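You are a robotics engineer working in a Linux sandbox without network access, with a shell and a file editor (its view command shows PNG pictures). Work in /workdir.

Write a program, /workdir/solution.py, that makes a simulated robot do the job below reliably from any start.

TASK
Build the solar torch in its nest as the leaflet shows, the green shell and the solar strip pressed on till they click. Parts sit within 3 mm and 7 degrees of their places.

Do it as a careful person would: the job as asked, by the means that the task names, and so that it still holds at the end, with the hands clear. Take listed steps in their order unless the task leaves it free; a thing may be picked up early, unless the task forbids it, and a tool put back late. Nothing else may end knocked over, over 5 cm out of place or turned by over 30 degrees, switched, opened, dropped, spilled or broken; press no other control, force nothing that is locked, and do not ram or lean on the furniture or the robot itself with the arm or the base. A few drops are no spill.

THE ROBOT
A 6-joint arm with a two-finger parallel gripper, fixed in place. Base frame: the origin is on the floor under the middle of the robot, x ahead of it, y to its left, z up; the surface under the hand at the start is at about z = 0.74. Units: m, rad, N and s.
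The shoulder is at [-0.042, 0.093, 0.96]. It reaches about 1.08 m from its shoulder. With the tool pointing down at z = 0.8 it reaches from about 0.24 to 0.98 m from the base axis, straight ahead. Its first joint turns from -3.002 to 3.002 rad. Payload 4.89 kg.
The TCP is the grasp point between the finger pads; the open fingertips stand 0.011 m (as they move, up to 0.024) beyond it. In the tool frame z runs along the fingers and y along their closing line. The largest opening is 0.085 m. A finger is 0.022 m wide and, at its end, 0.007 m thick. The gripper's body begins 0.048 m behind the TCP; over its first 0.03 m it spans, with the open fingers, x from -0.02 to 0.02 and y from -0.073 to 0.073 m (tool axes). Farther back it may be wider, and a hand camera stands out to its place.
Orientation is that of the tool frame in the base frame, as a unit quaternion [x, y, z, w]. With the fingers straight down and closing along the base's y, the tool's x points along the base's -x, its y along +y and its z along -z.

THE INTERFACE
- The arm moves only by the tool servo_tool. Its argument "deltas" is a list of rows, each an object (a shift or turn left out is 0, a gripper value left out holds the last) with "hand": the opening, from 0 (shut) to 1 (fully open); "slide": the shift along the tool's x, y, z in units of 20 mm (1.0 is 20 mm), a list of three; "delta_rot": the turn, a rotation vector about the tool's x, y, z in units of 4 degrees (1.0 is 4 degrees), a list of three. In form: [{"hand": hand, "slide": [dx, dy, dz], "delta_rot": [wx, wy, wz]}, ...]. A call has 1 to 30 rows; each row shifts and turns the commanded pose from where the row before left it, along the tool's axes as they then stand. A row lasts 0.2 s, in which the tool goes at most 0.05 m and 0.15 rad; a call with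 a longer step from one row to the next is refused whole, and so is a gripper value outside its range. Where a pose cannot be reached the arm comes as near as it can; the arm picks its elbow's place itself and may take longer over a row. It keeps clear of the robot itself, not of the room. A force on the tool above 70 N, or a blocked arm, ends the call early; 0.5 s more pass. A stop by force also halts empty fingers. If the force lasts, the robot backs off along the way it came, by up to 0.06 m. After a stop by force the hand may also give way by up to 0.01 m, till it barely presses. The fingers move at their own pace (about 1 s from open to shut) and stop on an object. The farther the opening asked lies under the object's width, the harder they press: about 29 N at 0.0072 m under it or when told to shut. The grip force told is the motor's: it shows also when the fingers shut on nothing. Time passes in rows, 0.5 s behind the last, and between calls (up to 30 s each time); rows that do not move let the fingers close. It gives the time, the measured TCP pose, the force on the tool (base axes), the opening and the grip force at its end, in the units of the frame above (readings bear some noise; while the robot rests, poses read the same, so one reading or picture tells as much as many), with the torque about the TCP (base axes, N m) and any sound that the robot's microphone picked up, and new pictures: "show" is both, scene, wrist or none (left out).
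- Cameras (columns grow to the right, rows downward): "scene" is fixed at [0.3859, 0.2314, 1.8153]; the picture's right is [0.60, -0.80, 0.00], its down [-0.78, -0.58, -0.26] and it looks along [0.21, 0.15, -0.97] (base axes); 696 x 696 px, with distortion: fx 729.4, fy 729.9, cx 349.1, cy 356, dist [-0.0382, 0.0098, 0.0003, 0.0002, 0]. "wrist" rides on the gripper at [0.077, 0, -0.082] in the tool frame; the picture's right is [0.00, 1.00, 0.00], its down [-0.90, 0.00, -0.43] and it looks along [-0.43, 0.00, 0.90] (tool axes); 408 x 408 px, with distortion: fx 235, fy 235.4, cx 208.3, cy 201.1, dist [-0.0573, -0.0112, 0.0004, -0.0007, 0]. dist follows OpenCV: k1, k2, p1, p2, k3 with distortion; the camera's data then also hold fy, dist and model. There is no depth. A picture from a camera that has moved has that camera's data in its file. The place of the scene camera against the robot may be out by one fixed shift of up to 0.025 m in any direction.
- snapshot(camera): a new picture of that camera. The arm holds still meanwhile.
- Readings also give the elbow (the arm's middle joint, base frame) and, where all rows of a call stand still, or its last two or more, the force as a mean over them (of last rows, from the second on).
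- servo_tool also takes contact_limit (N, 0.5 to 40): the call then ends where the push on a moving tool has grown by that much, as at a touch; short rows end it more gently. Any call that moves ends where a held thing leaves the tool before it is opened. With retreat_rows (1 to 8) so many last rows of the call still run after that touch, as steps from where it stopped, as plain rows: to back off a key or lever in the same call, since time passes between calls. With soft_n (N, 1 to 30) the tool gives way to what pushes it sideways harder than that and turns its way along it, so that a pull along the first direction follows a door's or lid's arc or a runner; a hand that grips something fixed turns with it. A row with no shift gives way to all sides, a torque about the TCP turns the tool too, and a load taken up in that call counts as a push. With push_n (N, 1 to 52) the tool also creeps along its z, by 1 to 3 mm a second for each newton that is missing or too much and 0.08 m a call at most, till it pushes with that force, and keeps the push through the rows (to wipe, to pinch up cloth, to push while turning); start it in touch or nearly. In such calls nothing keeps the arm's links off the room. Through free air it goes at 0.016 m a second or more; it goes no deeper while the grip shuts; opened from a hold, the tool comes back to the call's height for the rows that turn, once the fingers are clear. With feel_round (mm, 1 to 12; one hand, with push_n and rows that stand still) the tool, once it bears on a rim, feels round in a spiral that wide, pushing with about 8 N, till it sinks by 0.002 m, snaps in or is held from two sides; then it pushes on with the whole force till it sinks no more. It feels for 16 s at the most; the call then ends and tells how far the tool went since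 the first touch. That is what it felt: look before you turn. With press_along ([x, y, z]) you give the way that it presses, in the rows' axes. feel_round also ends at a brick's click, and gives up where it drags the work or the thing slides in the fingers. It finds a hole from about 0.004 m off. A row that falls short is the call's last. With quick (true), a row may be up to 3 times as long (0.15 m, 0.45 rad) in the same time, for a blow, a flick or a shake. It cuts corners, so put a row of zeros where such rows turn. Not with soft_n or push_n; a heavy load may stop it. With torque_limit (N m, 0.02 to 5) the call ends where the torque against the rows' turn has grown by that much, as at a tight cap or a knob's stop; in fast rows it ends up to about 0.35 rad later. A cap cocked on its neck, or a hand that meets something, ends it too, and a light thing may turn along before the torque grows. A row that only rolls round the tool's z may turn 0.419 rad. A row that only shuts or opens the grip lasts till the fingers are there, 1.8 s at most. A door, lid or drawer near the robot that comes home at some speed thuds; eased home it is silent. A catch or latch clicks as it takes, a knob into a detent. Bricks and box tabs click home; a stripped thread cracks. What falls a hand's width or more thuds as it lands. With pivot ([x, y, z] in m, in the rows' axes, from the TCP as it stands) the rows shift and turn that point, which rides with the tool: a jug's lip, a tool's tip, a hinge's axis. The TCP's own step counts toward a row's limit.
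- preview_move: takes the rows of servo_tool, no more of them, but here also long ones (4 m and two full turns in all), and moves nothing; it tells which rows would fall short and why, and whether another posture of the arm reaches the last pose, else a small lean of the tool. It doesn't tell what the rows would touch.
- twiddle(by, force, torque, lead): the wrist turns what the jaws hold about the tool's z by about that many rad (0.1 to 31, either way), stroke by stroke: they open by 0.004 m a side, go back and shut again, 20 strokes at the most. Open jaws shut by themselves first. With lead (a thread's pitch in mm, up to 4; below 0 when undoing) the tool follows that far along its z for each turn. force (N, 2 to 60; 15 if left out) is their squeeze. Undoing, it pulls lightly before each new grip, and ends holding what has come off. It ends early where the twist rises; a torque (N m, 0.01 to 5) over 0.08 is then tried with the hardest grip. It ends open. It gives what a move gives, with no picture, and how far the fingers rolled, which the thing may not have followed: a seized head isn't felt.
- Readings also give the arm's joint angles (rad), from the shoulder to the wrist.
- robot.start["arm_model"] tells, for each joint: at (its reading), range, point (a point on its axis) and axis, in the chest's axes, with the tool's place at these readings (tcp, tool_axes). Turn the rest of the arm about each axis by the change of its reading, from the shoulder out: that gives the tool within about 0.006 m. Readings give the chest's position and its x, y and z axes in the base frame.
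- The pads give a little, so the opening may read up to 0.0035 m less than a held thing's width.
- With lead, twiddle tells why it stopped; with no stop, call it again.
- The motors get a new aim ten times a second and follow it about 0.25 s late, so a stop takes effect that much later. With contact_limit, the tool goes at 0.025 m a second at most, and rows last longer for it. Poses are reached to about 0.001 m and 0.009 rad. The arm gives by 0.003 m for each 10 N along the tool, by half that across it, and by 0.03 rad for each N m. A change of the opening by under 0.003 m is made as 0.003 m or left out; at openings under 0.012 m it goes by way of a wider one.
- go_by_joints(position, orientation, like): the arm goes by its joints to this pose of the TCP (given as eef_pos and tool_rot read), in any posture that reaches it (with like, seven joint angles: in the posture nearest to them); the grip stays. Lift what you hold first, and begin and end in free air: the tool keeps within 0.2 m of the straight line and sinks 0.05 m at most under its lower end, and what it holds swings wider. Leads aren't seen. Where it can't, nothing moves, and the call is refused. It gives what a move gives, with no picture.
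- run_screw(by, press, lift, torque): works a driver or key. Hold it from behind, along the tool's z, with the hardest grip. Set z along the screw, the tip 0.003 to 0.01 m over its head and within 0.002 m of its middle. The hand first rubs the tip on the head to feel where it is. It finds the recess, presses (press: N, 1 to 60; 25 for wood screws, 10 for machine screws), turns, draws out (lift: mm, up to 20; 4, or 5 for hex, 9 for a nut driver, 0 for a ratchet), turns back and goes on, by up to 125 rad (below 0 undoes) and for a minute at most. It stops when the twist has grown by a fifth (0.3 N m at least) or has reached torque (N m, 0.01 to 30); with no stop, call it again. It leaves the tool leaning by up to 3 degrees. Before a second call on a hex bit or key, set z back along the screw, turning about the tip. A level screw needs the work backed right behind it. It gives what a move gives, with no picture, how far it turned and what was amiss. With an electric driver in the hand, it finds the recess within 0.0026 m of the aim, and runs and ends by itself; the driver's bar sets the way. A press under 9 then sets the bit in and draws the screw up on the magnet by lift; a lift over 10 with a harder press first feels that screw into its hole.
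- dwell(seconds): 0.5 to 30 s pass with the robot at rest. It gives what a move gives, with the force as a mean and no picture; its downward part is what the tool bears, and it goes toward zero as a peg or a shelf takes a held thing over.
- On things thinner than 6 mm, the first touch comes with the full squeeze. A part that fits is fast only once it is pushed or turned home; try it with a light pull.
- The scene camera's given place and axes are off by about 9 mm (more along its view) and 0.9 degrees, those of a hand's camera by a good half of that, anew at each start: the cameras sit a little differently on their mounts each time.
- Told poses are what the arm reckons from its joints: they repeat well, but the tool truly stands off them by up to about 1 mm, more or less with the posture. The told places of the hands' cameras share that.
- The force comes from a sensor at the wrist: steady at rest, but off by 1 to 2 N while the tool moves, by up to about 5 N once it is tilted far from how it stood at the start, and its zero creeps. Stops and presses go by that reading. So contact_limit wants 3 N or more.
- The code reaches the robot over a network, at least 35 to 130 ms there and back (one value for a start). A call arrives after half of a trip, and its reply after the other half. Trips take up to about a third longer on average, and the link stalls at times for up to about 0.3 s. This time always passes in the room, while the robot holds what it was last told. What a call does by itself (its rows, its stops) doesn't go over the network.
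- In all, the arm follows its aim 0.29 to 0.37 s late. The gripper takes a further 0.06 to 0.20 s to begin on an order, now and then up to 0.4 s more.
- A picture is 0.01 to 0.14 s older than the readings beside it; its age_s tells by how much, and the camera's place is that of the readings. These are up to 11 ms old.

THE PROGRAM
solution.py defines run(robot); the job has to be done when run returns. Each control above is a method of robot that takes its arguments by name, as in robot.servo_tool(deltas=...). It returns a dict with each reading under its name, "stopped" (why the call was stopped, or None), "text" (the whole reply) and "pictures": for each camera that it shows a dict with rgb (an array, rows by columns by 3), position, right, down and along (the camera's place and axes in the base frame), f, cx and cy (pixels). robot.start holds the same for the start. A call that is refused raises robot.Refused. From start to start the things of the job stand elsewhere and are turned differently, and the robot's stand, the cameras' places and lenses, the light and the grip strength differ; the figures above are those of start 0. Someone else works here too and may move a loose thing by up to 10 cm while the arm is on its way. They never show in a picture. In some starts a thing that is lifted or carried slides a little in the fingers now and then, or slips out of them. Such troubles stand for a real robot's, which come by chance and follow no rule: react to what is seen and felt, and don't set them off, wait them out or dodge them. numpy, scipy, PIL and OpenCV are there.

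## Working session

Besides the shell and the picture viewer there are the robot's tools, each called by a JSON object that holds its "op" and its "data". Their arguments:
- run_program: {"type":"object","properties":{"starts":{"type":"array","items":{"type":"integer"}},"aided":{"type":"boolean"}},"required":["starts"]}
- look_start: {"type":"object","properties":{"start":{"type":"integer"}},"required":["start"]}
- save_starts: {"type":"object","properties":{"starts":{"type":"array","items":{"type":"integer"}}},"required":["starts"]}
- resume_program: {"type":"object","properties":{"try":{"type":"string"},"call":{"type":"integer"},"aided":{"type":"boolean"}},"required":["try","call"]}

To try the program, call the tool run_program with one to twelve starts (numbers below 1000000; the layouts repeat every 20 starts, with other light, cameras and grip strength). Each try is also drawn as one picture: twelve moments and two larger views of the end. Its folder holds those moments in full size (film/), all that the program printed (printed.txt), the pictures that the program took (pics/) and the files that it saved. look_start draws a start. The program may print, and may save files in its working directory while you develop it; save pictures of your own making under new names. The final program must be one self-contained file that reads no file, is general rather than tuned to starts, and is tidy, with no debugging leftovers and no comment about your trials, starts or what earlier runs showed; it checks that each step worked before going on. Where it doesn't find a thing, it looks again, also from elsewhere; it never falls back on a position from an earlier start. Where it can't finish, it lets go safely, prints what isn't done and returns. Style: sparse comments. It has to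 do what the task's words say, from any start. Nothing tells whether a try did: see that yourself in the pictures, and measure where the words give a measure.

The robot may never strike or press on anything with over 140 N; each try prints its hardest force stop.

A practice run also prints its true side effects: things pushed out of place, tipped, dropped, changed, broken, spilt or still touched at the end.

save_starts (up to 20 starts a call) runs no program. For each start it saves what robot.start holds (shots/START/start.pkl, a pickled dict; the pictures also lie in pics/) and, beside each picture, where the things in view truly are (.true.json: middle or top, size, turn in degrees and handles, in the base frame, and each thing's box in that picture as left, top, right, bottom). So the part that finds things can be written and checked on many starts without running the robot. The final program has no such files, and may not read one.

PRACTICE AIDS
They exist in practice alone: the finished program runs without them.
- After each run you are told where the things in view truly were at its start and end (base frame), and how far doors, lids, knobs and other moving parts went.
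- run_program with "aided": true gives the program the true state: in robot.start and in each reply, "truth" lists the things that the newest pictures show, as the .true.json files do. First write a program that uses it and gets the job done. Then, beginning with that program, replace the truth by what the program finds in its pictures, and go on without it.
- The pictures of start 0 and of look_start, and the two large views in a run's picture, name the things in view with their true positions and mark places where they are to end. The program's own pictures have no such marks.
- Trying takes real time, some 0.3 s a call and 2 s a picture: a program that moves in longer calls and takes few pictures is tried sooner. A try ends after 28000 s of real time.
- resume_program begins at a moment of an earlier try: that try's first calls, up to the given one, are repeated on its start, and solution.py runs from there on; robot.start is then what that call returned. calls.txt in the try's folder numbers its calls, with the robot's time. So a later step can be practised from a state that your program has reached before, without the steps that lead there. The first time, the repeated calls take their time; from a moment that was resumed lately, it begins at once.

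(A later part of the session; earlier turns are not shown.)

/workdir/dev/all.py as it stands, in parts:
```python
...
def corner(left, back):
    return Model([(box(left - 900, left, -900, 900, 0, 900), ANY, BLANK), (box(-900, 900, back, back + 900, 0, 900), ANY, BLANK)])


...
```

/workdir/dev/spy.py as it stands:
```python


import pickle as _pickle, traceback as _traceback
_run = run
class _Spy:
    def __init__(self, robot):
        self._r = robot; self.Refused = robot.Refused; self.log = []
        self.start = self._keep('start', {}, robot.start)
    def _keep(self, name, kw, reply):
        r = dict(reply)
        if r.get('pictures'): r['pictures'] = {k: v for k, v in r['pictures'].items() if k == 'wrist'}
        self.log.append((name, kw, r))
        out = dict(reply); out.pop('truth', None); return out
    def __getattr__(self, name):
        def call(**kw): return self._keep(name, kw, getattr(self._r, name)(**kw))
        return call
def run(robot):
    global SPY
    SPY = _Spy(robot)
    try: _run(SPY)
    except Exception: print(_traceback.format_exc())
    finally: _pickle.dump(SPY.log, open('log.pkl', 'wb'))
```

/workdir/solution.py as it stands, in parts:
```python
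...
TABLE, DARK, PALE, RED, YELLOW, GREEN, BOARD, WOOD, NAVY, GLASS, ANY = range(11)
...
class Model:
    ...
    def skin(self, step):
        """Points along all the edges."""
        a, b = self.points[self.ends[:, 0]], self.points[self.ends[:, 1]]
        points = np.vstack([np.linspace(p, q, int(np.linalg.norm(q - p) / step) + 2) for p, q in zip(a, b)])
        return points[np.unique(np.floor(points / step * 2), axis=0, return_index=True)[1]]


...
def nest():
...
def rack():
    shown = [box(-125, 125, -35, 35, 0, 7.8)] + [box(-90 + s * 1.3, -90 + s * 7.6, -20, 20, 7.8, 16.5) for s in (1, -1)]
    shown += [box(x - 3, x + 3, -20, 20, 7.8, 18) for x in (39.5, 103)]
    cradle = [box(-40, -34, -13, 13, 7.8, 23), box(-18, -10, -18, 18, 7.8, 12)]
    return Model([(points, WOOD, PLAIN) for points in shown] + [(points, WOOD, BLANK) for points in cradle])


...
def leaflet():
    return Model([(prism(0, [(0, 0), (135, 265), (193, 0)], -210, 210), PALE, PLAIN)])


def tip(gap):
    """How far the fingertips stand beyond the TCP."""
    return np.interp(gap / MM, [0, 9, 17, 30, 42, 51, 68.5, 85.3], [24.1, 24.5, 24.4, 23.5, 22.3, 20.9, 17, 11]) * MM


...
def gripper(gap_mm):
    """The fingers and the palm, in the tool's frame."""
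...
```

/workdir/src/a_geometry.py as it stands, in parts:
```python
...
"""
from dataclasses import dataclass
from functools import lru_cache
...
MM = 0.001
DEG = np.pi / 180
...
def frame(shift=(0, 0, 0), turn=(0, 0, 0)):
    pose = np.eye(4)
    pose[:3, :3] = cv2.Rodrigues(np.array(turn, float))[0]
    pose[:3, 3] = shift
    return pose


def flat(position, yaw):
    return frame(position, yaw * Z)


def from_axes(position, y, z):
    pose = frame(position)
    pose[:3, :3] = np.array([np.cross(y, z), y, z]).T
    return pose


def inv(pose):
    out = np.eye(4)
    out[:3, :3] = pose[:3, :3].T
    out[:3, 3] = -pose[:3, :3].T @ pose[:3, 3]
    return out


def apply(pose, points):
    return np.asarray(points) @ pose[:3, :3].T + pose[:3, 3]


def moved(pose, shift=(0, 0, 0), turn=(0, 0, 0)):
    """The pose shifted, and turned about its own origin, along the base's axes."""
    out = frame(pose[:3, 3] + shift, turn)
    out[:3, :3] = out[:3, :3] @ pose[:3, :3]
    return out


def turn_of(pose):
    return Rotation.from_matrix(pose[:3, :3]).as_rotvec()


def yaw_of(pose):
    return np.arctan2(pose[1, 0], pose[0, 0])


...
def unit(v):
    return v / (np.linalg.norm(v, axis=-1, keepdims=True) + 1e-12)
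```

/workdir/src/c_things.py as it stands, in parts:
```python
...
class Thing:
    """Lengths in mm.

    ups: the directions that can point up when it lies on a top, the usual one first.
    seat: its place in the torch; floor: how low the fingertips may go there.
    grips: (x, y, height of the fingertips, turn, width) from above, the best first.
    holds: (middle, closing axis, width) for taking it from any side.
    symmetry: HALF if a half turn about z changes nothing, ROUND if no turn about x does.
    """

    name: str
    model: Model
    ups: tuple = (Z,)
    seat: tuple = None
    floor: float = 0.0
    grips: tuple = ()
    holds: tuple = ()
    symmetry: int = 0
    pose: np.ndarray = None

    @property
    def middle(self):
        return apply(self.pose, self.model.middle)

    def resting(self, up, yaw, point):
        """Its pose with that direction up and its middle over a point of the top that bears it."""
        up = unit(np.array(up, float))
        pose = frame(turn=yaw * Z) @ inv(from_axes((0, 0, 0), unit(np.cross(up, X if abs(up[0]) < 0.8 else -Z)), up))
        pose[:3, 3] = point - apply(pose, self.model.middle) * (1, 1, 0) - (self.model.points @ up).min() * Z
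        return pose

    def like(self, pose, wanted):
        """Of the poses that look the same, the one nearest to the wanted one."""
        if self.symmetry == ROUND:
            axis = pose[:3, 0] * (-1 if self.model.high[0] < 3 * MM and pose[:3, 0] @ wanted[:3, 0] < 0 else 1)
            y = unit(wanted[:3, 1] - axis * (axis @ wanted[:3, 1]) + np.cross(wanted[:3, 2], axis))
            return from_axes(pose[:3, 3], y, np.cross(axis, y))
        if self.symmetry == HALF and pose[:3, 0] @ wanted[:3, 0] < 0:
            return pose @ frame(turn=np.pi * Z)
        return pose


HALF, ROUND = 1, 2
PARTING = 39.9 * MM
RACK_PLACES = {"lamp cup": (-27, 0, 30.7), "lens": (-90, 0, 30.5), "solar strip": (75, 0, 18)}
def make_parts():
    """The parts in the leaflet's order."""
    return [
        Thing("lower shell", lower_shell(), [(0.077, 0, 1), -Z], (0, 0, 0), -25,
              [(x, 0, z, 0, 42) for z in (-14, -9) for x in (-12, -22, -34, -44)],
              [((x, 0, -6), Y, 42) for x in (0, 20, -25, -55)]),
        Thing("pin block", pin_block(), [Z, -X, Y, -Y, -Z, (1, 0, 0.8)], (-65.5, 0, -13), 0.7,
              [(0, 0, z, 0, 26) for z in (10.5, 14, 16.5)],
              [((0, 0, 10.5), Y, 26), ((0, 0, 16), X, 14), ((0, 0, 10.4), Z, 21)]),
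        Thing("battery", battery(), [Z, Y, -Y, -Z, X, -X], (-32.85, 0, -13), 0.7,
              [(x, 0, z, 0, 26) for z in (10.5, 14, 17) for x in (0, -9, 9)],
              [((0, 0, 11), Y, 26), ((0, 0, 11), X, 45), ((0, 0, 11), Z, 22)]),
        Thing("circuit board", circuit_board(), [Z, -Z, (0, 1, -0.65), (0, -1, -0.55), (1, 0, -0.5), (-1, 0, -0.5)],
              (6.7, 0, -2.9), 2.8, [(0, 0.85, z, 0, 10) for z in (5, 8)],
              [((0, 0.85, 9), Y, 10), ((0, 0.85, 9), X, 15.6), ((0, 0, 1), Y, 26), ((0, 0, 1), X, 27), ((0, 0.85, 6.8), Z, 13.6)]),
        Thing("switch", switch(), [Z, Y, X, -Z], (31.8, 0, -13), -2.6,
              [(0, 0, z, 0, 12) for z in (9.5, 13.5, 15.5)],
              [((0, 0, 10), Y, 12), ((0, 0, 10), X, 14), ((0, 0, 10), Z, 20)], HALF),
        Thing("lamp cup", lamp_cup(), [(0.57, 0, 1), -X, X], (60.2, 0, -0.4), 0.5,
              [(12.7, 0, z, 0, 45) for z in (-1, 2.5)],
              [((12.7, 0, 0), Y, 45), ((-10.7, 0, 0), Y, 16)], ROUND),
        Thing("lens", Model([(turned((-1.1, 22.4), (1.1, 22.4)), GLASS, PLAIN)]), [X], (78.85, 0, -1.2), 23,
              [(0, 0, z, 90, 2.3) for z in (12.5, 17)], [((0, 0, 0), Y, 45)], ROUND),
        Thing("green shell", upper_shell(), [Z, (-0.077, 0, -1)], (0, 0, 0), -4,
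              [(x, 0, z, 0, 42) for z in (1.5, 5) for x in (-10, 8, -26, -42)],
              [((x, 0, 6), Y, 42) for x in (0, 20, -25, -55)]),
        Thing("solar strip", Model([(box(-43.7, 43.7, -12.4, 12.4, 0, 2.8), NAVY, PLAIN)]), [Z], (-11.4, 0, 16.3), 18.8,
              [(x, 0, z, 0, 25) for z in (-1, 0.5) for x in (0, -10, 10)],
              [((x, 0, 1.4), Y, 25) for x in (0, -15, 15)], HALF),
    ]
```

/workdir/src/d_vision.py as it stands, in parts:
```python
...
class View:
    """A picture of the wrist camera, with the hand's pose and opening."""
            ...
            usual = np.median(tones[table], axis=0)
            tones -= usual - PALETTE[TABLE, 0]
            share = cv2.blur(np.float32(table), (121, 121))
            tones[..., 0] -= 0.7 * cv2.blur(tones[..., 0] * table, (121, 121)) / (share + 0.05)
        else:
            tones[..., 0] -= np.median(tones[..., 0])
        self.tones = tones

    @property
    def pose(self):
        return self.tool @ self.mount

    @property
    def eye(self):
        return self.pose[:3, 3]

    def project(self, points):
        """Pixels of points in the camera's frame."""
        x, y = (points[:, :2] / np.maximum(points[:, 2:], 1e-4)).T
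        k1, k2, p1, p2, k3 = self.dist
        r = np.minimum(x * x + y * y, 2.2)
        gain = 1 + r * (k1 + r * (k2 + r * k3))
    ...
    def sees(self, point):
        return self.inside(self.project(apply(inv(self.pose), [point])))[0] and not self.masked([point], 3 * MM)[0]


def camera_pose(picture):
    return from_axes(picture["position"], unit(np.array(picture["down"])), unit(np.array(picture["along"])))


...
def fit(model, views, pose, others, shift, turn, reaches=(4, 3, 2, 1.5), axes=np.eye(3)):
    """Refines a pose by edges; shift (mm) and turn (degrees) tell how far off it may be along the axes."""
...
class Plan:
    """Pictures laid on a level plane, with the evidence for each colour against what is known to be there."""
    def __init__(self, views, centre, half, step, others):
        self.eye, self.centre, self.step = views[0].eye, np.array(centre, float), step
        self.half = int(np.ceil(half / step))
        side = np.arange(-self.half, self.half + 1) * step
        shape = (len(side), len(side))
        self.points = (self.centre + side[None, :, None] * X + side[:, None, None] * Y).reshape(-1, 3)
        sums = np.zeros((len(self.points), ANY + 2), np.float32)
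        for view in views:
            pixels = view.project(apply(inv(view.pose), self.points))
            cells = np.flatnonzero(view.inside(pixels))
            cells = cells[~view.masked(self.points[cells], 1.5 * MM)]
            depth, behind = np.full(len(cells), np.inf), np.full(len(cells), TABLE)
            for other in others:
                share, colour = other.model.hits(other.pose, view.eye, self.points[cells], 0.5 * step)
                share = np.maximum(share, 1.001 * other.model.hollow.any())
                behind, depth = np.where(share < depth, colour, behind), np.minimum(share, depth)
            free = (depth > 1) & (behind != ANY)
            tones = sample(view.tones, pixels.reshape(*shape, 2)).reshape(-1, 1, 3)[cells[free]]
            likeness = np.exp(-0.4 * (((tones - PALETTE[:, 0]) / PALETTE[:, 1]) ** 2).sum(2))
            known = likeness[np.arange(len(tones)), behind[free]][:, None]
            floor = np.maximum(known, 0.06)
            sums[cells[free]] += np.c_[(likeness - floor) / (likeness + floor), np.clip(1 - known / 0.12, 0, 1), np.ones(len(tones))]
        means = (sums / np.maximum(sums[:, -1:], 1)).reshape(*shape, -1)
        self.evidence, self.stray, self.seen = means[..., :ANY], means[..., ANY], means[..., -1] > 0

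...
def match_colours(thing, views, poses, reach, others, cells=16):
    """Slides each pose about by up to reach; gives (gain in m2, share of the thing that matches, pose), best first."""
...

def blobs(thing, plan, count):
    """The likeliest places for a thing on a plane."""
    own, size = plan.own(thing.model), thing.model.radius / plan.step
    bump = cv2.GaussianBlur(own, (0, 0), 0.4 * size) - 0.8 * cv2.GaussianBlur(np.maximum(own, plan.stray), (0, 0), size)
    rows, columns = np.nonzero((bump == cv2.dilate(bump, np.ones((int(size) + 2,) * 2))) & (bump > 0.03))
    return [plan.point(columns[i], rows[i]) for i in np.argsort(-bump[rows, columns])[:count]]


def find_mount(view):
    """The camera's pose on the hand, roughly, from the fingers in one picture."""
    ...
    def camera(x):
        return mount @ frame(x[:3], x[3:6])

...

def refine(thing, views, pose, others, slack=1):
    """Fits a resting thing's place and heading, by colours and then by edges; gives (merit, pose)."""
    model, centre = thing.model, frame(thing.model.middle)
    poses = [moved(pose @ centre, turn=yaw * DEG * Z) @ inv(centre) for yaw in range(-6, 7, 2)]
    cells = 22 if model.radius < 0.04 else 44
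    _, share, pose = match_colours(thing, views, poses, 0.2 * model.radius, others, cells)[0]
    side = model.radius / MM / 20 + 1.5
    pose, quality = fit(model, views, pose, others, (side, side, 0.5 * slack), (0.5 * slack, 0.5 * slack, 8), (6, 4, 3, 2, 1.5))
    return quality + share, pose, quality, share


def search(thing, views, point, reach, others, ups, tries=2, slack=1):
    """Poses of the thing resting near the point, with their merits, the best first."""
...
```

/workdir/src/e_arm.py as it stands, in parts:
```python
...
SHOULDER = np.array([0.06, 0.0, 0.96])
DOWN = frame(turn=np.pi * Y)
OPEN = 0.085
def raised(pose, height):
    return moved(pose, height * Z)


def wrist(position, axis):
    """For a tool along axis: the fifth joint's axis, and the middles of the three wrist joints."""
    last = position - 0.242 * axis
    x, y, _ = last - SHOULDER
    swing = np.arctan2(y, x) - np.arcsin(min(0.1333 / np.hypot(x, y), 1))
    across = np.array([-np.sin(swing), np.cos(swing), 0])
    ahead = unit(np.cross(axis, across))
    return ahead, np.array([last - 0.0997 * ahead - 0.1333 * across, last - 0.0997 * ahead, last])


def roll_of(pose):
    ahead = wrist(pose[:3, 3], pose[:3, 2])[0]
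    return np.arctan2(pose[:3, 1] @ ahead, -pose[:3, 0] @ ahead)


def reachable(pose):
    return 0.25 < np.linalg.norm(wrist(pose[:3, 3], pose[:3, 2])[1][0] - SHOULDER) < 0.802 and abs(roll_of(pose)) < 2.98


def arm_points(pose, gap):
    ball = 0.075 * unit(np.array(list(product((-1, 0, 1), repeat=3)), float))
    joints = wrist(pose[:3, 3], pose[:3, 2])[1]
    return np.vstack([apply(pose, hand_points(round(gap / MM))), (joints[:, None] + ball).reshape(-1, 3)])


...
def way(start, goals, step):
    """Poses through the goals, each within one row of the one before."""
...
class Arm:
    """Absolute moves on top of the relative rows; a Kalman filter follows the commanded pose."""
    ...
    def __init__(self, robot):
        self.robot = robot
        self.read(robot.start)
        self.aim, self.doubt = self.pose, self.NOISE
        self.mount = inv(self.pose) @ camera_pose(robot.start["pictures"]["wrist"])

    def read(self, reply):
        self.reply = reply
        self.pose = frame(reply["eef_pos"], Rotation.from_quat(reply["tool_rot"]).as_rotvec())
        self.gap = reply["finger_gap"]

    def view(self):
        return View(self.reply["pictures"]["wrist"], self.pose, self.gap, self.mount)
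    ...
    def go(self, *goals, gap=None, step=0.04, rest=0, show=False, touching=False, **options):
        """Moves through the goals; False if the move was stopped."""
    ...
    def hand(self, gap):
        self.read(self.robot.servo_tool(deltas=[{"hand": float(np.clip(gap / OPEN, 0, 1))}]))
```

View /workdir/pics/a.png

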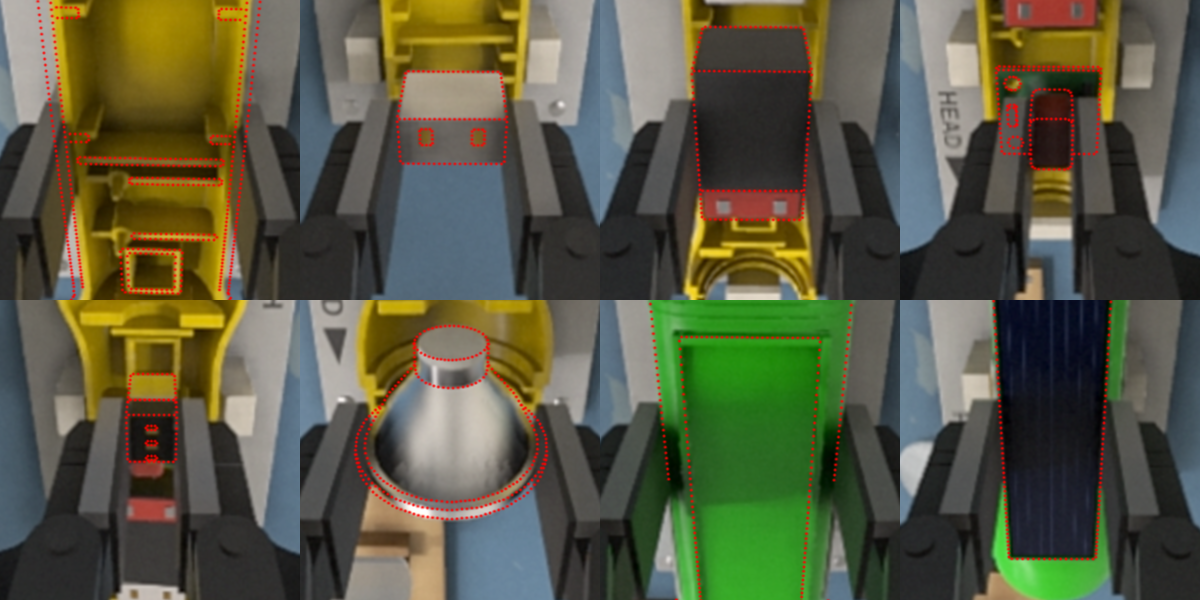

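```bash
cd /workdir; python3 - <<'EOF'
p='src/c_things.py'; s=open(p).read()
s=s.replace('''    seat: its place in the torch; floor: how low the fingertips may go there.
''','''    seat: its place in the torch; lead: how far above that it first meets its neighbours;
    floor: how low the fingertips may go there.
''')
s=s.replace('''    seat: tuple = None
    floor: float = 0.0
''','''    seat: tuple = None
    lead: float = 0.0
    floor: float = 0.0
''')
for old,new in (("(0, 0, 0), -25,","(0, 0, 0), 14, -25,"),("(-65.5, 0, -13), 0.7,","(-65.5, 0, -13), 13, 0.7,"),("(-32.85, 0, -13), 0.7,","(-32.85, 0, -13), 13, 0.7,"),
  ("(6.7, 0, -2.9), 2.8,","(6.7, 0, -2.9), 5.5, 0.8,"),("(31.8, 0, -13), -2.6,","(31.8, 0, -13), 10, -2.6,"),("(60.2, 0, -0.4), 0.5,","(60.2, 0, -0.4), 11, 0.5,"),
  ("(78.85, 0, -1.2), 23,","(78.85, 0, -1.2), 11, 23,"),("(0, 0, 0), -4,","(0, 0, 0), 7, -4,"),("(-11.4, 0, 16.3), 18.8,","(-11.4, 0, 16.3), 6, 18.8,"),
  ("for z in (12.5, 17)], [((0, 0, 0), Y, 45)]","for z in (15.5,)], [((0, 0, 0), Y, 45)]")):
    assert old in s,old; s=s.replace(old,new)
s=s.replace('''    def resting(self, up, yaw, point):''','''    @property
    def foot(self):
        """The point of the top that bears it, under its middle."""
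        return np.r_[self.middle[:2], apply(self.pose, self.model.points)[:, 2].min()]

    def resting(self, up, yaw, point):''')
open(p,'w').write(s)
p='src/e_arm.py'; s=open(p).read()
s=s.replace('''def wrist(position, axis):''','''def bearing(point):
    return np.arctan2(point[1] - SHOULDER[1], point[0] - SHOULDER[0])


def pointing(position, heading, tilt=0.0):
    """The tool looking down and along the heading; a tilt swings the fingers back under the camera."""
    return flat(position, heading) @ DOWN @ frame(turn=tilt * Y)


def wrist(position, axis):''')
s=s.replace('''        self.robot = robot
''','''        self.robot, self.sounds = robot, []
''')
s=s.replace('''        self.gap = reply["finger_gap"]
''','''        self.gap = reply["finger_gap"]
        self.sounds += [str(reply["heard"])] if reply.get("heard") else []
''')
open(p,'w').write(s)
EOF
cat > src/f_bench.py <<'EOF'
# ---------------------------------------------------------------- finding things and moving among them

class Trouble(Exception):
    """Something went amiss that another attempt may mend."""


def best(found):
    return max(found, key=lambda item: item[0], default=(-1, None))


class Bench:
    """Knows where the things are and keeps the arm clear of them."""

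    HIGH = 0.33  # over the top, above everything that stands on it
    LOOSE = 0.033  # height of the tallest loose part

    def __init__(self, robot):
        self.arm = Arm(robot)
        self.scene = robot.start["pictures"]["scene"]
        self.parts = make_parts()
        self.nest, self.rack, self.leaflet = Thing("nest", nest()), Thing("rack", rack()), Thing("leaflet", leaflet())
        self.walls = Thing("walls", None)
        self.top, self.bounds = 0.74, None
        self.held = self.in_hand = None
        self.surveys = 0

    def others(self, *but):
        things = [self.nest, self.rack, self.leaflet, self.walls, *self.parts]
        return [thing for thing in things if thing.pose is not None and thing not in but]

    def clearance(self, tool, gap, things, floor=0.0):
        """The least distance of the arm and its load from the things, and from a floor over the top."""
        points = arm_points(tool, gap)
        if self.held:
            points = np.vstack([points, apply(tool @ self.in_hand, self.held.model.skin(6 * MM))])
        return min([points[:, 2].min() - self.top - floor] + [t.model.distance(apply(inv(t.pose), points)) for t in things])

    def free(self, tool, gap):
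        return reachable(tool) and self.clearance(tool, gap, self.others(), self.LOOSE) > 0.01

    def move(self, *goals, **options):
        if not self.arm.go(*goals, **options):
            raise Trouble(self.arm.reply["stopped"])

    def travel(self, goal, gap=None, **options):
        """Goes up, across as low as is free, and down to the goal."""
        start, gaps = self.arm.aim, {self.arm.gap, gap or self.arm.gap}
        for height in np.arange(min(start[2, 3], goal[2, 3]), self.top + 0.4, 0.01):
            a, b = (raised(pose, max(height - pose[2, 3], 0)) for pose in (start, goal))
            if all(self.free(pose, g) for pose in [a, b] + way(a, [b], 0.02) for g in gaps):
                if gap is not None:
                    self.move(a)
                return self.move(a, a, b, b, goal, gap=gap, **options)
        raise Trouble("there is no free way")

    def picture(self, tool):
        self.travel(tool, None if self.arm.gap > 0.08 else OPEN, rest=1, show=True)
        return self.arm.view()

    def look(self, point, turn, distance=0.16, tilt=0):
        """A picture of the point, from as near to the given turn off its bearing and the tilt (degrees) as is free."""
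        changes = product((0, 20, -20, 40, -40, 70, -70), (0, 15, -15, -30, -45), (0, 0.025, 0.05, 0.09, 0.14))
        for yaw, lean, extra in sorted(changes, key=lambda c: abs(c[0]) / 40 + abs(c[1]) / 20 + c[2] / 0.04):
            tool = pointing(point, bearing(point) + (turn + yaw) * DEG, (tilt + lean) * DEG)
            tool = tool @ frame(-apply(self.arm.mount, (distance + extra) * Z))
            if self.free(tool, OPEN):
                return self.picture(tool)
        raise Trouble("there is no place to look from")

    def overlook(self, point, turn, tilt):
        """A picture from high up, with the wrist over the point."""
        centre = (*point[:2], self.top + self.HIGH + 0.242 * np.cos(tilt * DEG))
        tool = pointing(centre, bearing(point) + turn * DEG, tilt * DEG) @ frame(0.242 * Z)
        self.rise()
        return self.picture(tool)

    def rise(self):
        for height in np.arange(self.top + self.HIGH - self.arm.aim[2, 3], 0.01, -0.02):
            if reachable(raised(self.arm.aim, height)):
                return self.move(raised(self.arm.aim, height))

    def find_nest(self):
        """Looks from over the middle of what the scene camera shows of the bench."""
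        scene = View(self.scene, frame(9 * Z), OPEN, frame(-9 * Z) @ camera_pose(self.scene))
        plan = Plan([scene], (*scene.eye[:2], self.top), 1.5, 0.02, [])
        middle = plan.points[plan.bare.ravel()].mean(0)
        found = []
        for tilt, turn in product((30, 10), (0, 90, -90, 150)):
            view = self.overlook(middle, turn, tilt)
            plan = Plan([view], (*view.eye[:2], self.top), 0.5, 0.006, [])
            for point in blobs(self.nest, plan)[:4]:
                pose = search(self.nest, [view], point, 0.04, [], [Z], 1)[0][1]
                for way_round in (pose, pose @ frame(turn=np.pi * Z)):
                    found.append(fit(self.nest.model, [view], way_round, [], (5, 5, 1), (0.1, 0.1, 3))[::-1])
            quality, self.nest.pose = best(found)
            note("nest", quality)
            if quality > 0.74:
                return
        if quality < 0.55:
            raise Trouble("the nest was not found")

    def panorama(self):
        """Pictures of the whole bench, from other sides each time."""
        turns = np.arange(-150, 151, 60) + (0, 15, -15)[self.surveys % 3] * np.array([0, 1, 1, 1, 1, 0])
        self.surveys += 1
        return [self.overlook(self.nest.middle, turn, 35) for turn in turns[::1 if roll_of(self.arm.aim) > 0 else -1]]

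    def find_furniture(self, views):
        """The bench's edges, the walls to its left and behind it, and the leaflet that stands behind the nest."""
        plan = Plan(views, self.nest.pose[:3, 3], 0.8, 0.008, [self.nest])
        _, labels, stats, _ = cv2.connectedComponentsWithStats(cv2.morphologyEx(np.uint8(plan.bare), cv2.MORPH_OPEN, np.ones((5, 5))))
        points = apply(inv(self.nest.pose), plan.points[labels.ravel() == 1 + stats[1:, cv2.CC_STAT_AREA].argmax()])
        self.bounds = points.min(0)[:2], points.max(0)[:2]
        self.walls.model, self.walls.pose = corner(self.bounds[0][0] / MM, self.bounds[1][1] / MM), self.nest.pose
        found, others = [], self.others(self.leaflet)
        for x, y in product((-0.12, 0.12), (0.18, 0.28)):
            point = apply(self.nest.pose, (x, y, 0))
            near = nearest(views, point)
            poses = [self.leaflet.resting(Z, yaw_of(self.nest.pose) + yaw * DEG, point) for yaw in range(-36, 37, 6)]
            pose = match_colours(self.leaflet, near, poses, 0.15, others, 40)[0][2]
            found.append(refine(self.leaflet, near, refine(self.leaflet, near, pose, others)[1], others))
        self.leaflet.pose = best(found)[1]
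        note("leaflet", [f[2:] for f in found], self.bounds)

    def calibrate(self):
        stations = [(135, 0, -0.06), (45, 20, 0.06), (-45, 0, 0.06), (-135, 20, -0.06)][::1 if roll_of(self.arm.aim) < 0 else -1]
        views = [self.look(apply(self.nest.pose, (x, 0, 0.015)), turn, 0.19, tilt) for turn, tilt, x in stations]
        # All views share this matrix, so the earlier ones are corrected too.
        self.arm.mount[:], self.nest.pose, quality = calibrate(self.nest, views)
        self.top = self.nest.pose[2, 3]
        note("calibrated", quality, self.nest.pose[:3, 3], yaw_of(self.nest.pose) / DEG)
        if quality < 0.5:
            raise Trouble("the camera could not be calibrated")
        return views

    def on_bench(self, point):
        local = apply(inv(self.nest.pose), point)[:2]
        return (local > self.bounds[0]).all() and (local < self.bounds[1]).all()

    def find(self, things, views):
        """Places the things by their colours and shapes, the large ones first."""
        for thing in things:
            thing.pose = None
        for thing in sorted(things, key=lambda t: -t.model.radius):
            others, radius = self.others(), thing.model.radius
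            plan = Plan(views, self.nest.pose[:3, 3] + 0.008 * Z, 0.72, max(radius / 12, 0.003), others)
            found = []
            for point in [p - 0.008 * Z for p in blobs(thing, plan) if self.on_bench(p)][:4]:
                merit, pose, *more = search(thing, nearest(views, point), point, 0.6 * radius + 0.005, others, thing.ups)[0]
                found.append((merit - 0.4 * sum(np.linalg.norm(point - p) < 0.02 for p in thing.refuted), pose, *more))
                if found[-1][0] > 0.95:
                    break
            thing.pose = best(found)[1]
            note("find", thing, [f[2:] for f in found])

    def racked(self, part):
        return self.rack.pose @ frame(np.array(RACK_PLACES[part.name]) * MM)

    def survey(self):
        """Finds everything, and calibrates the camera on the way."""
        self.arm.mount = find_mount(self.arm.view())
        self.find_nest()
        views = self.panorama()
        self.find_furniture(views)
        views += self.calibrate()
        self.find([self.rack], views)
        if self.rack.pose is None:
            raise Trouble("the rack was not found")
        strip, shares = self.parts[-1], []
        for self.rack.pose in (self.rack.pose, self.rack.pose @ frame(turn=np.pi * Z)):
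            near = nearest(views, self.rack.middle)
            shares.append((match_colours(strip, near, [self.racked(strip)], 0.015, self.others())[0][1], self.rack.pose))
        self.rack.pose = best(shares)[1]
        note("rack", [s[0] for s in shares])
        for part in self.parts:
            part.pose = self.racked(part) if part.name in RACK_PLACES else None
        self.find([part for part in self.parts if part.pose is None], views)


EOF
cat > src/g_job.py <<'EOF'
# ---------------------------------------------------------------- the job

@dataclass
class Grip:
    """The tool's pose on a part that lies at pose, with the part's width and the opening to come with."""

    tool: np.ndarray
    pose: np.ndarray
    width: float
    opening: float

    def at(self, pose):
        return pose @ inv(self.pose) @ self.tool


class Job(Bench):
    def __init__(self, robot):
        super().__init__(robot)
        self.lower, self.lens, self.green, self.strip = (self.parts[i] for i in (0, -3, -2, -1))
        self.done, self.grip = [], None

    def seat(self, part):
        if part is self.lower:
            return self.nest.pose @ frame(PARTING * Z)
        return (self.green if part is self.strip else self.lower).pose @ frame(np.array(part.seat) * MM)

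    def seated(self, part):
        seat = self.seat(part)
        off = inv(seat) @ part.like(part.pose, seat)
        shift = apply(off, part.model.middle) - part.model.middle
        shift[2] -= np.clip(shift[2], 0, {self.green: 1, self.strip: 2.7}.get(part, 0) * MM)
        note("off seat", part, shift / MM, turn_of(off) / DEG)
        return np.linalg.norm(shift) < 2 * MM and np.linalg.norm(turn_of(off)) < 5 * DEG

    # ---- looking

    def adjust(self, thing, views, shift, turn):
        pose, quality = fit(thing.model, views, thing.pose, self.others(thing), shift, turn, axes=thing.pose[:3, :3])
        note("adjust", thing, quality, (inv(thing.pose) @ pose)[:3, 3] / MM, turn_of(inv(thing.pose) @ pose) / DEG)
        if quality > 0.3:
            thing.pose = pose

    def inspect(self, part):
        """Fixes the part's pose from two close pictures."""
        if part.pose is None:
            self.find([part], self.panorama())
        if part.pose is None:
            raise Trouble("it was not found")
        point, distance = part.middle, 0.14 + 0.7 * part.model.radius
        side = 1 if roll_of(self.arm.aim) < 0 else -1
        views = [self.look(point, side * turn, distance) for turn in (45, -45)]
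        if np.linalg.norm(point - self.rack.middle) < 0.13:
            self.adjust(self.rack, views, (2, 2, 0.05), (0.02, 0.02, 0.5))
        if np.linalg.norm(point - self.nest.middle) < 0.11 and self.done and self.green not in self.done:
            self.adjust(self.lower, views, (0.5, 0.5, 0.3), (2, 0.1, 0.3))
        others, found = self.others(part), []
        if part.foot[2] > self.top + 0.004:
            found.append(settle(part, views, part.pose, others))
            if part is not self.lens:
                found.append(refine(part, views, part.pose, others, 4))
        if best(found)[0] < 0.7:
            found += search(part, views, np.r_[point[:2], self.top], 0.05, others, part.ups, 5)
        note("inspect", part, [f[2:] for f in found])
        merit, pose, *_ = best(found)
        if merit < 0.45:
            part.refuted.append(part.foot)
            part.pose = None
            raise Trouble("it is not where it was")
        part.pose = pose
        note("truth", part)
        return views

    # ---- choosing grips

    def fits(self, part, tool, width):
        """The widest opening with which the hand can come down to that pose, or None."""
        if not (reachable(tool) and reachable(raised(tool, 0.05)) and tool[2, 2] < -0.62 and abs(tool[2, 1]) < 0.4):
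            return None
        others = self.others(part, self.lower) if np.linalg.norm(part.middle - self.seat(part)[:3, 3]) < 0.005 else self.others(part)
        for opening in (width + 14 * MM, width + 9 * MM, width + 5 * MM):
            if all(self.clearance(raised(tool, h), gap, others, -1.5 * MM) > 1 * MM for h, gap in ((0, width), (0, opening), (0.02, opening))):
                return opening
        return None

    def direct_grip(self, part, pose):
        """A grip with which the part can go from that pose straight to its seat."""
        seat, found = self.seat(part), []
        obstacles = [thing for thing in self.others(part, self.nest, *self.done) if thing is not self.rack]
        for rank, (x, y, z, turn, width) in enumerate(part.grips):
            width *= MM
            for same, flip in product(part.looks_like(pose), (0, 180)):
                local = pointing((x * MM, y * MM, z * MM + tip(width)), (turn + flip) * DEG)
                opening = self.fits(part, same @ local, width)
                if opening and reachable(seat @ local) and self.clearance(seat @ local, opening, obstacles) > 2 * MM:
                    rolls = np.array([roll_of(tool) for tool in (self.arm.aim, same @ local, seat @ local)])
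                    cost = rank + 0.2 * np.abs(np.diff(rolls)).sum() - 250 * (opening - width) + 20 * (same @ local)[2, 2]
                    found.append((-cost, Grip(same @ local, same, width, opening)))
        return best(found)[1]

    def free_spot(self, part):
        """A clear place on the bench, near the front of the nest."""
        spots = sorted(product(np.arange(-0.3, 0.31, 0.03), np.arange(-0.26, -0.09, 0.03)), key=lambda s: np.hypot(s[0], s[1] + 0.1))
        points = [apply(self.nest.pose, (x, y, 0)) for x, y in spots]
        points = [p for p in points if np.linalg.norm((p - SHOULDER)[:2]) > 0.42]

        def room(point):
            least = min(t.model.distance(apply(inv(t.pose), [point + 0.005 * Z]), 0.2) for t in self.others(part))
            return min(least - part.model.radius, 0.05)

        return max(points, key=room)

    def detour(self, part):
        """A grip from any side, and a pose to set the part down in from which it can be taken better."""
        spot = self.free_spot(part)
        rests = [[part.resting(up, yaw * DEG, spot) for yaw in range(0, 360, 15)] for up in part.ups]
        if part.name in RACK_PLACES:
            rests.insert(0, part.looks_like(self.racked(part), True))
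        ways = sorted(product((0, 15, -15, 30, -30, 38, -38, 45, -45), (0, 15, -15, 30, -30), (9, 5, 2)),
                      key=lambda w: abs(w[0]) / 30 + abs(w[1]) / 10 - w[2] / 5)
        grips = []
        for (tilt, skew, depth), (middle, axis, width), same, sign in product(ways, part.holds, part.looks_like(part.pose), (1, -1)):
            y = frame(turn=skew * DEG * Z)[:3, :3] @ same[:3, :3] @ axis * sign
            width = width * MM + abs(np.sin(skew * DEG)) * part.model.radius
            tool = from_axes(apply(same, np.array(middle) * MM), y, unit(y * y[2] - Z)) @ frame(turn=tilt * DEG * Y)
            tool = tool @ frame((depth * MM - tip(width)) * Z)
            opening = abs(y[2]) < 0.4 and self.fits(part, tool, width)
            if opening and gripper(round(opening / MM)).distance(apply(inv(tool) @ same, part.model.skin(3 * MM))) > 0:
                grips.append(Grip(tool, same, width, opening))
        for poses, grip in product(rests, grips):
            for pose in sorted(poses, key=lambda p: abs(roll_of(grip.at(p)) - roll_of(grip.tool))):
                changed = poses is rests[0] or pose[2, :3] @ grip.pose[2, :3] < 0.9 or pose[2, 2] > 0.8
                if changed and self.fits(part, grip.at(pose), grip.width):
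                    return grip, pose
        raise Trouble("there is no way to take it")

    # ---- handling

    def holding(self):
        return 0.5 * self.grip.width < self.arm.gap < self.grip.width + 0.006

    def check_hold(self):
        if not self.holding():
            raise Trouble("it left the fingers")

    def descend(self, tool, limit=5):
        """Goes gently down to the pose or a touch; gives the height left."""
        self.arm.go(tool, step=0.004, contact_limit=limit)
        return self.arm.pose[2, 3] - tool[2, 3]

    def pick(self, part, grip, views):
        self.travel(raised(grip.tool, 0.035), grip.opening, rest=1, show=True)
        view, others = self.arm.view(), self.others(part)
        before = min(fit(part.model, [v], grip.pose, others, (1, 1, 0.1), (0.1, 0.1, 1))[1] for v in views)
        now = fit(part.model, [view], grip.pose, others, (1, 1, 0.1), (0.1, 0.1, 1))
        note("hover", part, before, now[1], (inv(grip.pose) @ now[0])[:3, 3] / MM)
        if now[1] < 0.45 * before:
            raise Trouble("it has been moved")
        if self.descend(grip.tool, 6) > 2.5 * MM:
            raise Trouble("something is in the fingers' way")
        slip = (inv(grip.tool) @ self.arm.pose)[:3, 3] * (1, 0, 1)
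        self.arm.hand(0)
        self.grip, self.held, self.in_hand, part.pose = grip, part, frame(-slip) @ inv(grip.tool) @ grip.pose, None
        note("gripped", part, self.arm.gap / MM, slip / MM, grip.opening / MM)
        self.check_hold()
        self.move(raised(self.arm.aim, 0.025), step=0.013)
        self.check_hold()

    def look_in_hand(self):
        """Follows a slide of the held part, from the newest picture."""
        view, found = self.arm.view(), []
        for drop in (0, 3, 6, 9):
            pose = raised(view.tool @ self.in_hand, -drop * MM)
            pose, quality = fit(self.held.model, [view], pose, [], (0.08, 0.03, 2), (0.03, 1, 0.03), axes=view.tool[:3, :3])
            slide = np.linalg.norm(apply(pose, self.held.model.middle) - apply(view.tool @ self.in_hand, self.held.model.middle))
            found.append((quality - 12 * slide, inv(view.tool) @ pose))
        note("in hand", self.held, [(f[0], (f[1] - self.in_hand)[2, 3] / MM) for f in found])
        merit, pose = best(found)
        if merit > 0.25:
            note("slid", (pose - self.in_hand)[:3, 3] / MM, turn_of(pose @ inv(self.in_hand)) / DEG)
            self.in_hand = pose

    def put(self, pose, lead, floor=-1.0):
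        """Lowers the held part into its place, feeling about where it catches; floor is the fingertips' limit."""
        part = self.held
        self.travel(pose @ frame((lead + 0.014) * Z) @ inv(self.in_hand), rest=1, show=True)
        self.check_hold()
        self.look_in_hand()
        note("truth", part)
        for x, y in [(0, 0), (1, 0), (-1, 0), (0, 1), (0, -1), (1, 1), (-1, -1), (1, -1), (-1, 1)]:
            def tool(height):
                return pose @ frame((1.3 * x * MM, 1.3 * y * MM, height)) @ inv(self.in_hand)

            lowest = floor - apply(tool(0), tip(self.arm.gap) * Z)[2]
            self.move(tool(max(lead, lowest) + 4 * MM), step=0.01)
            left = self.descend(tool(max(lowest, -2.5 * MM)), 8 if part is self.lower else 5)
            self.check_hold()
            height = left + max(lowest, -2.5 * MM)
            note("down", part, (x, y), height / MM, lowest / MM, (inv(tool(0)) @ self.arm.pose)[:3, 3] / MM, bool(self.arm.reply["stopped"]))
            if height < max(1.8 * MM + 0.3 * lead, lowest + 1.2 * MM):
                return self.release(pose)
            self.move(raised(self.arm.aim, max(lead - height, 0) + 4 * MM), step=0.01)
        raise Trouble("it does not go in")

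    def release(self, pose):
        part, self.held = self.held, None
        part.pose = pose
        self.arm.hand(max(self.grip.width + 9 * MM, 13 * MM))
        self.move(raised(self.arm.aim, 0.02), step=0.01)

    def press(self, part):
        """Presses the part on with the shut fingers till it clicks."""
        spot = apply(part.pose, (0, 0, part.model.high[2]) if part is self.strip else (-0.0114, 0, 0.017))
        tools = [pointing(spot + tip(0) * Z, yaw_of(part.pose) + flip) for flip in (0, np.pi)]
        tool = min(filter(reachable, tools), key=lambda t: abs(roll_of(t) - roll_of(self.arm.aim)))
        self.travel(raised(tool, 0.012), 0.0, rest=3)
        self.arm.sounds.clear()
        left = self.descend(raised(tool, -0.006), 4)
        note("touch", left / MM - 6)
        for force in (22, 28, 34, 42):
            if not self.clicked():
                self.arm.go(rest=7, push_n=force, touching=True)
                note("push", force, (inv(tool) @ self.arm.pose)[:3, 3] / MM, self.arm.sounds)
        self.arm.aim = self.arm.pose
        self.move(raised(self.arm.aim, 0.02), step=0.01)
        if not self.clicked():
            raise Trouble("it does not click")

    def clicked(self):
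        return any(word in sound for sound in self.arm.sounds for word in ("snap", "click"))

    def let_go(self):
        """Sets down what is still held, and lifts the hand clear."""
        part = self.held
        if part:
            self.arm.hand(0)
            now = self.arm.pose @ self.in_hand
            middle = apply(now, part.model.middle)
            if self.holding():
                spot = self.free_spot(part)
                pose = moved(now, spot - np.r_[middle[:2], apply(now, part.model.points)[:, 2].min()])
                self.travel(raised(pose @ inv(self.in_hand), 0.02))
                self.descend(raised(pose @ inv(self.in_hand), -0.012))
                self.check_hold()
                self.release(pose)
            else:
                self.held, part.pose = None, part.resting(part.ups[0], yaw_of(now), np.r_[middle[:2], self.top])
        self.arm.go(raised(self.arm.aim, 0.03), step=0.015)

    def step(self, part):
        """Brings the part one step nearer to its place; True once it is there."""
        views = self.inspect(part)
        if self.seated(part):
            if part in (self.green, self.strip):
                self.press(part)
                self.inspect(part)
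                self.seated(part)
            return True
        grip = self.direct_grip(part, part.pose)
        if grip:
            self.pick(part, grip, views)
            self.put(self.seat(part), part.lead * MM, self.seat(part)[2, 3] + (part.floor - part.seat[2]) * MM)
        else:
            grip, pose = self.detour(part)
            note("detour", part, grip.tool[:3, 2], grip.width, pose[2, :3])
            self.pick(part, grip, views)
            self.put(pose, 10 * MM)
        return False

    def install(self, part):
        for _ in range(10):
            try:
                if self.step(part):
                    return self.done.append(part)
            except Trouble as trouble:
                print(f"{part.name}: {trouble}")
                self.let_go()
        raise Trouble(f"the {part.name} could not be fitted")


def run(robot):
    job = Job(robot)
    try:
        job.survey()
        for part in job.parts:
            job.install(part)
        print("The torch is built.")
    except Trouble as trouble:
        print(f"Stopped: {trouble}. Not done:", ", ".join(part.name for part in job.parts if part not in job.done))
    job.rise()
EOF
python3 - <<'EOF'
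p='/workdir/src/c_things.py'; s=open(p).read()
s=s.replace('''    pose: np.ndarray = None

''','''    pose: np.ndarray = None
    refuted: list = field(default_factory=list)

''',1)
s=s.replace('''    def like(self, pose, wanted):''','''    def looks_like(self, pose, all_round=False):
        """The poses that can't be told from this one; of a round thing that lies, those with y level."""
        if self.symmetry == HALF:
            return [pose, pose @ frame(turn=np.pi * Z)]
        if self.symmetry != ROUND:
            return [pose]
        axis = pose[:3, 0]
        sides = [flat(Z, yaw * DEG)[:3, 1] for yaw in range(0, 360, 30)] if abs(axis[2]) > 0.95 else [np.cross(Z, axis)]
        poses = [from_axes(pose[:3, 3], unit(y - axis * (axis @ y)), unit(np.cross(axis, y))) for y in sides]
        return poses + [p @ frame(turn=np.pi * X) for p in poses if all_round]

    def like(self, pose, wanted):''')
open(p,'w').write(s)
p='/workdir/src/a_geometry.py'; s=open(p).read()
s=s.replace("import dataclass","import dataclass, field"); open(p,'w').write(s)
p='/workdir/src/d_vision.py'; s=open(p).read()
s=s.replace("self.evidence, self.stray, self.seen = means[..., :ANY], means[..., ANY], means[..., -1] > 0","self.evidence, self.stray = means[..., :ANY], means[..., ANY]\n        self.bare = (means[..., -1] > 0) & (self.stray < 0.1)")
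s=s.replace("def blobs(thing, plan, count):","def blobs(thing, plan):").replace("np.argsort(-bump[rows, columns])[:count]]","np.argsort(-bump[rows, columns])]")
s=s.replace('''def refine(thing,''','''def nearest(views, point):
    return sorted(views, key=lambda v: np.linalg.norm(v.eye - point) + (not v.sees(point + 0.01 * Z)))[:3]


def settle(thing, views, pose, others):
    """Fits a thing that should be just about at the pose; gives (merit, pose)."""
    pose, quality = fit(thing.model, views, pose, others, (1.5, 1.5, 1.5), (3, 3, 3))
    share = match_colours(thing, views, [pose], 0, others, 22)[0][1]
    return quality + share, pose, quality, share


def refine(thing,''')
open(p,'w').write(s)
EOF
cat > dev/notes.py <<'EOF'


_NAMES={'lower shell':'lower shell','pin block':'charging pin block','battery':'torch battery','circuit board':'circuit board','switch':'switch block','lamp cup':'lamp cup','lens':'round lens','green shell':'upper shell','solar strip':'solar strip','leaflet':'leaflet'}
def _fmt(a):
    if isinstance(a, Thing): return a.name
    if isinstance(a, (float, np.floating)): return '%.2f' % a if abs(a) > .8 or a == 0 else ('%.3f' % a).rstrip('0')[:5]
    if isinstance(a, (list, tuple, np.ndarray)): return '[' + ' '.join(_fmt(x) for x in a) + ']'
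    return str(a)
NOTES = []
def note(*a):
    import sys
    log = SPY.log
    if a[0] in ('truth', 'find'):
        part = a[1]; job = sys._getframe(1).f_locals['self']
        pose = part.pose if part.pose is not None else (job.arm.pose @ job.in_hand if job.held is part else None)
        ts = [t for _, _, r in log[-(1 if a[0] == 'truth' else 12):] for t in r.get('truth') or [] if t['name'] == _NAMES.get(part.name)]
        if ts and pose is not None:
            t = ts[-1]; R = flat(Z, yaw_of(pose))[:3, :3]
            a = a + ('err', (apply(pose, part.model.middle) - t['centre']) @ R / MM, 'yaw %.0f' % ((yaw_of(pose) / DEG - t['yaw'] + 180) % 360 - 180), 'tilt %.0f/%s' % (np.arccos(min(pose[2, 2], 1)) / DEG, t['tilt']))
        elif a[0] == 'truth': return
    NOTES.append('%d t%.0f ' % (len(log) - 1, log[-1][2]['time']) + ' '.join(_fmt(x) for x in a))
_print = print
def print(*a):
    NOTES.append('%d t%.0f ' % (len(SPY.log) - 1, SPY.log[-1][2]['time']) + '>>> ' + ' '.join(map(str, a))); _print(*a)
EOF
sed -i "s|    finally: _pickle.dump(SPY.log, open('log.pkl', 'wb'))|    finally:\n        _pickle.dump(SPY.log, open('log.pkl', 'wb')); open('notes.txt', 'w').write('\\\\n'.join(NOTES) + '\\\\n')|" dev/spy.py; tail -8 dev/spy.py
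cat > dev/build.sh <<'EOF'
#!/bin/bash
cd /workdir; cat src/[a-z]_*.py dev/notes.py dev/spy.py > solution.py; python3 -m py_compile solution.py && python3 -m pyflakes solution.py 2>/dev/null | head
EOF
chmod +x dev/build.sh; dev/build.sh
```

```text
        return call
def run(robot):
    global SPY
    SPY = _Spy(robot)
    try: _run(SPY)
    except Exception: print(_traceback.format_exc())
    finally:
        _pickle.dump(SPY.log, open('log.pkl', 'wb')); open('notes.txt', 'w').write('\n'.join(NOTES) + '\n')
```

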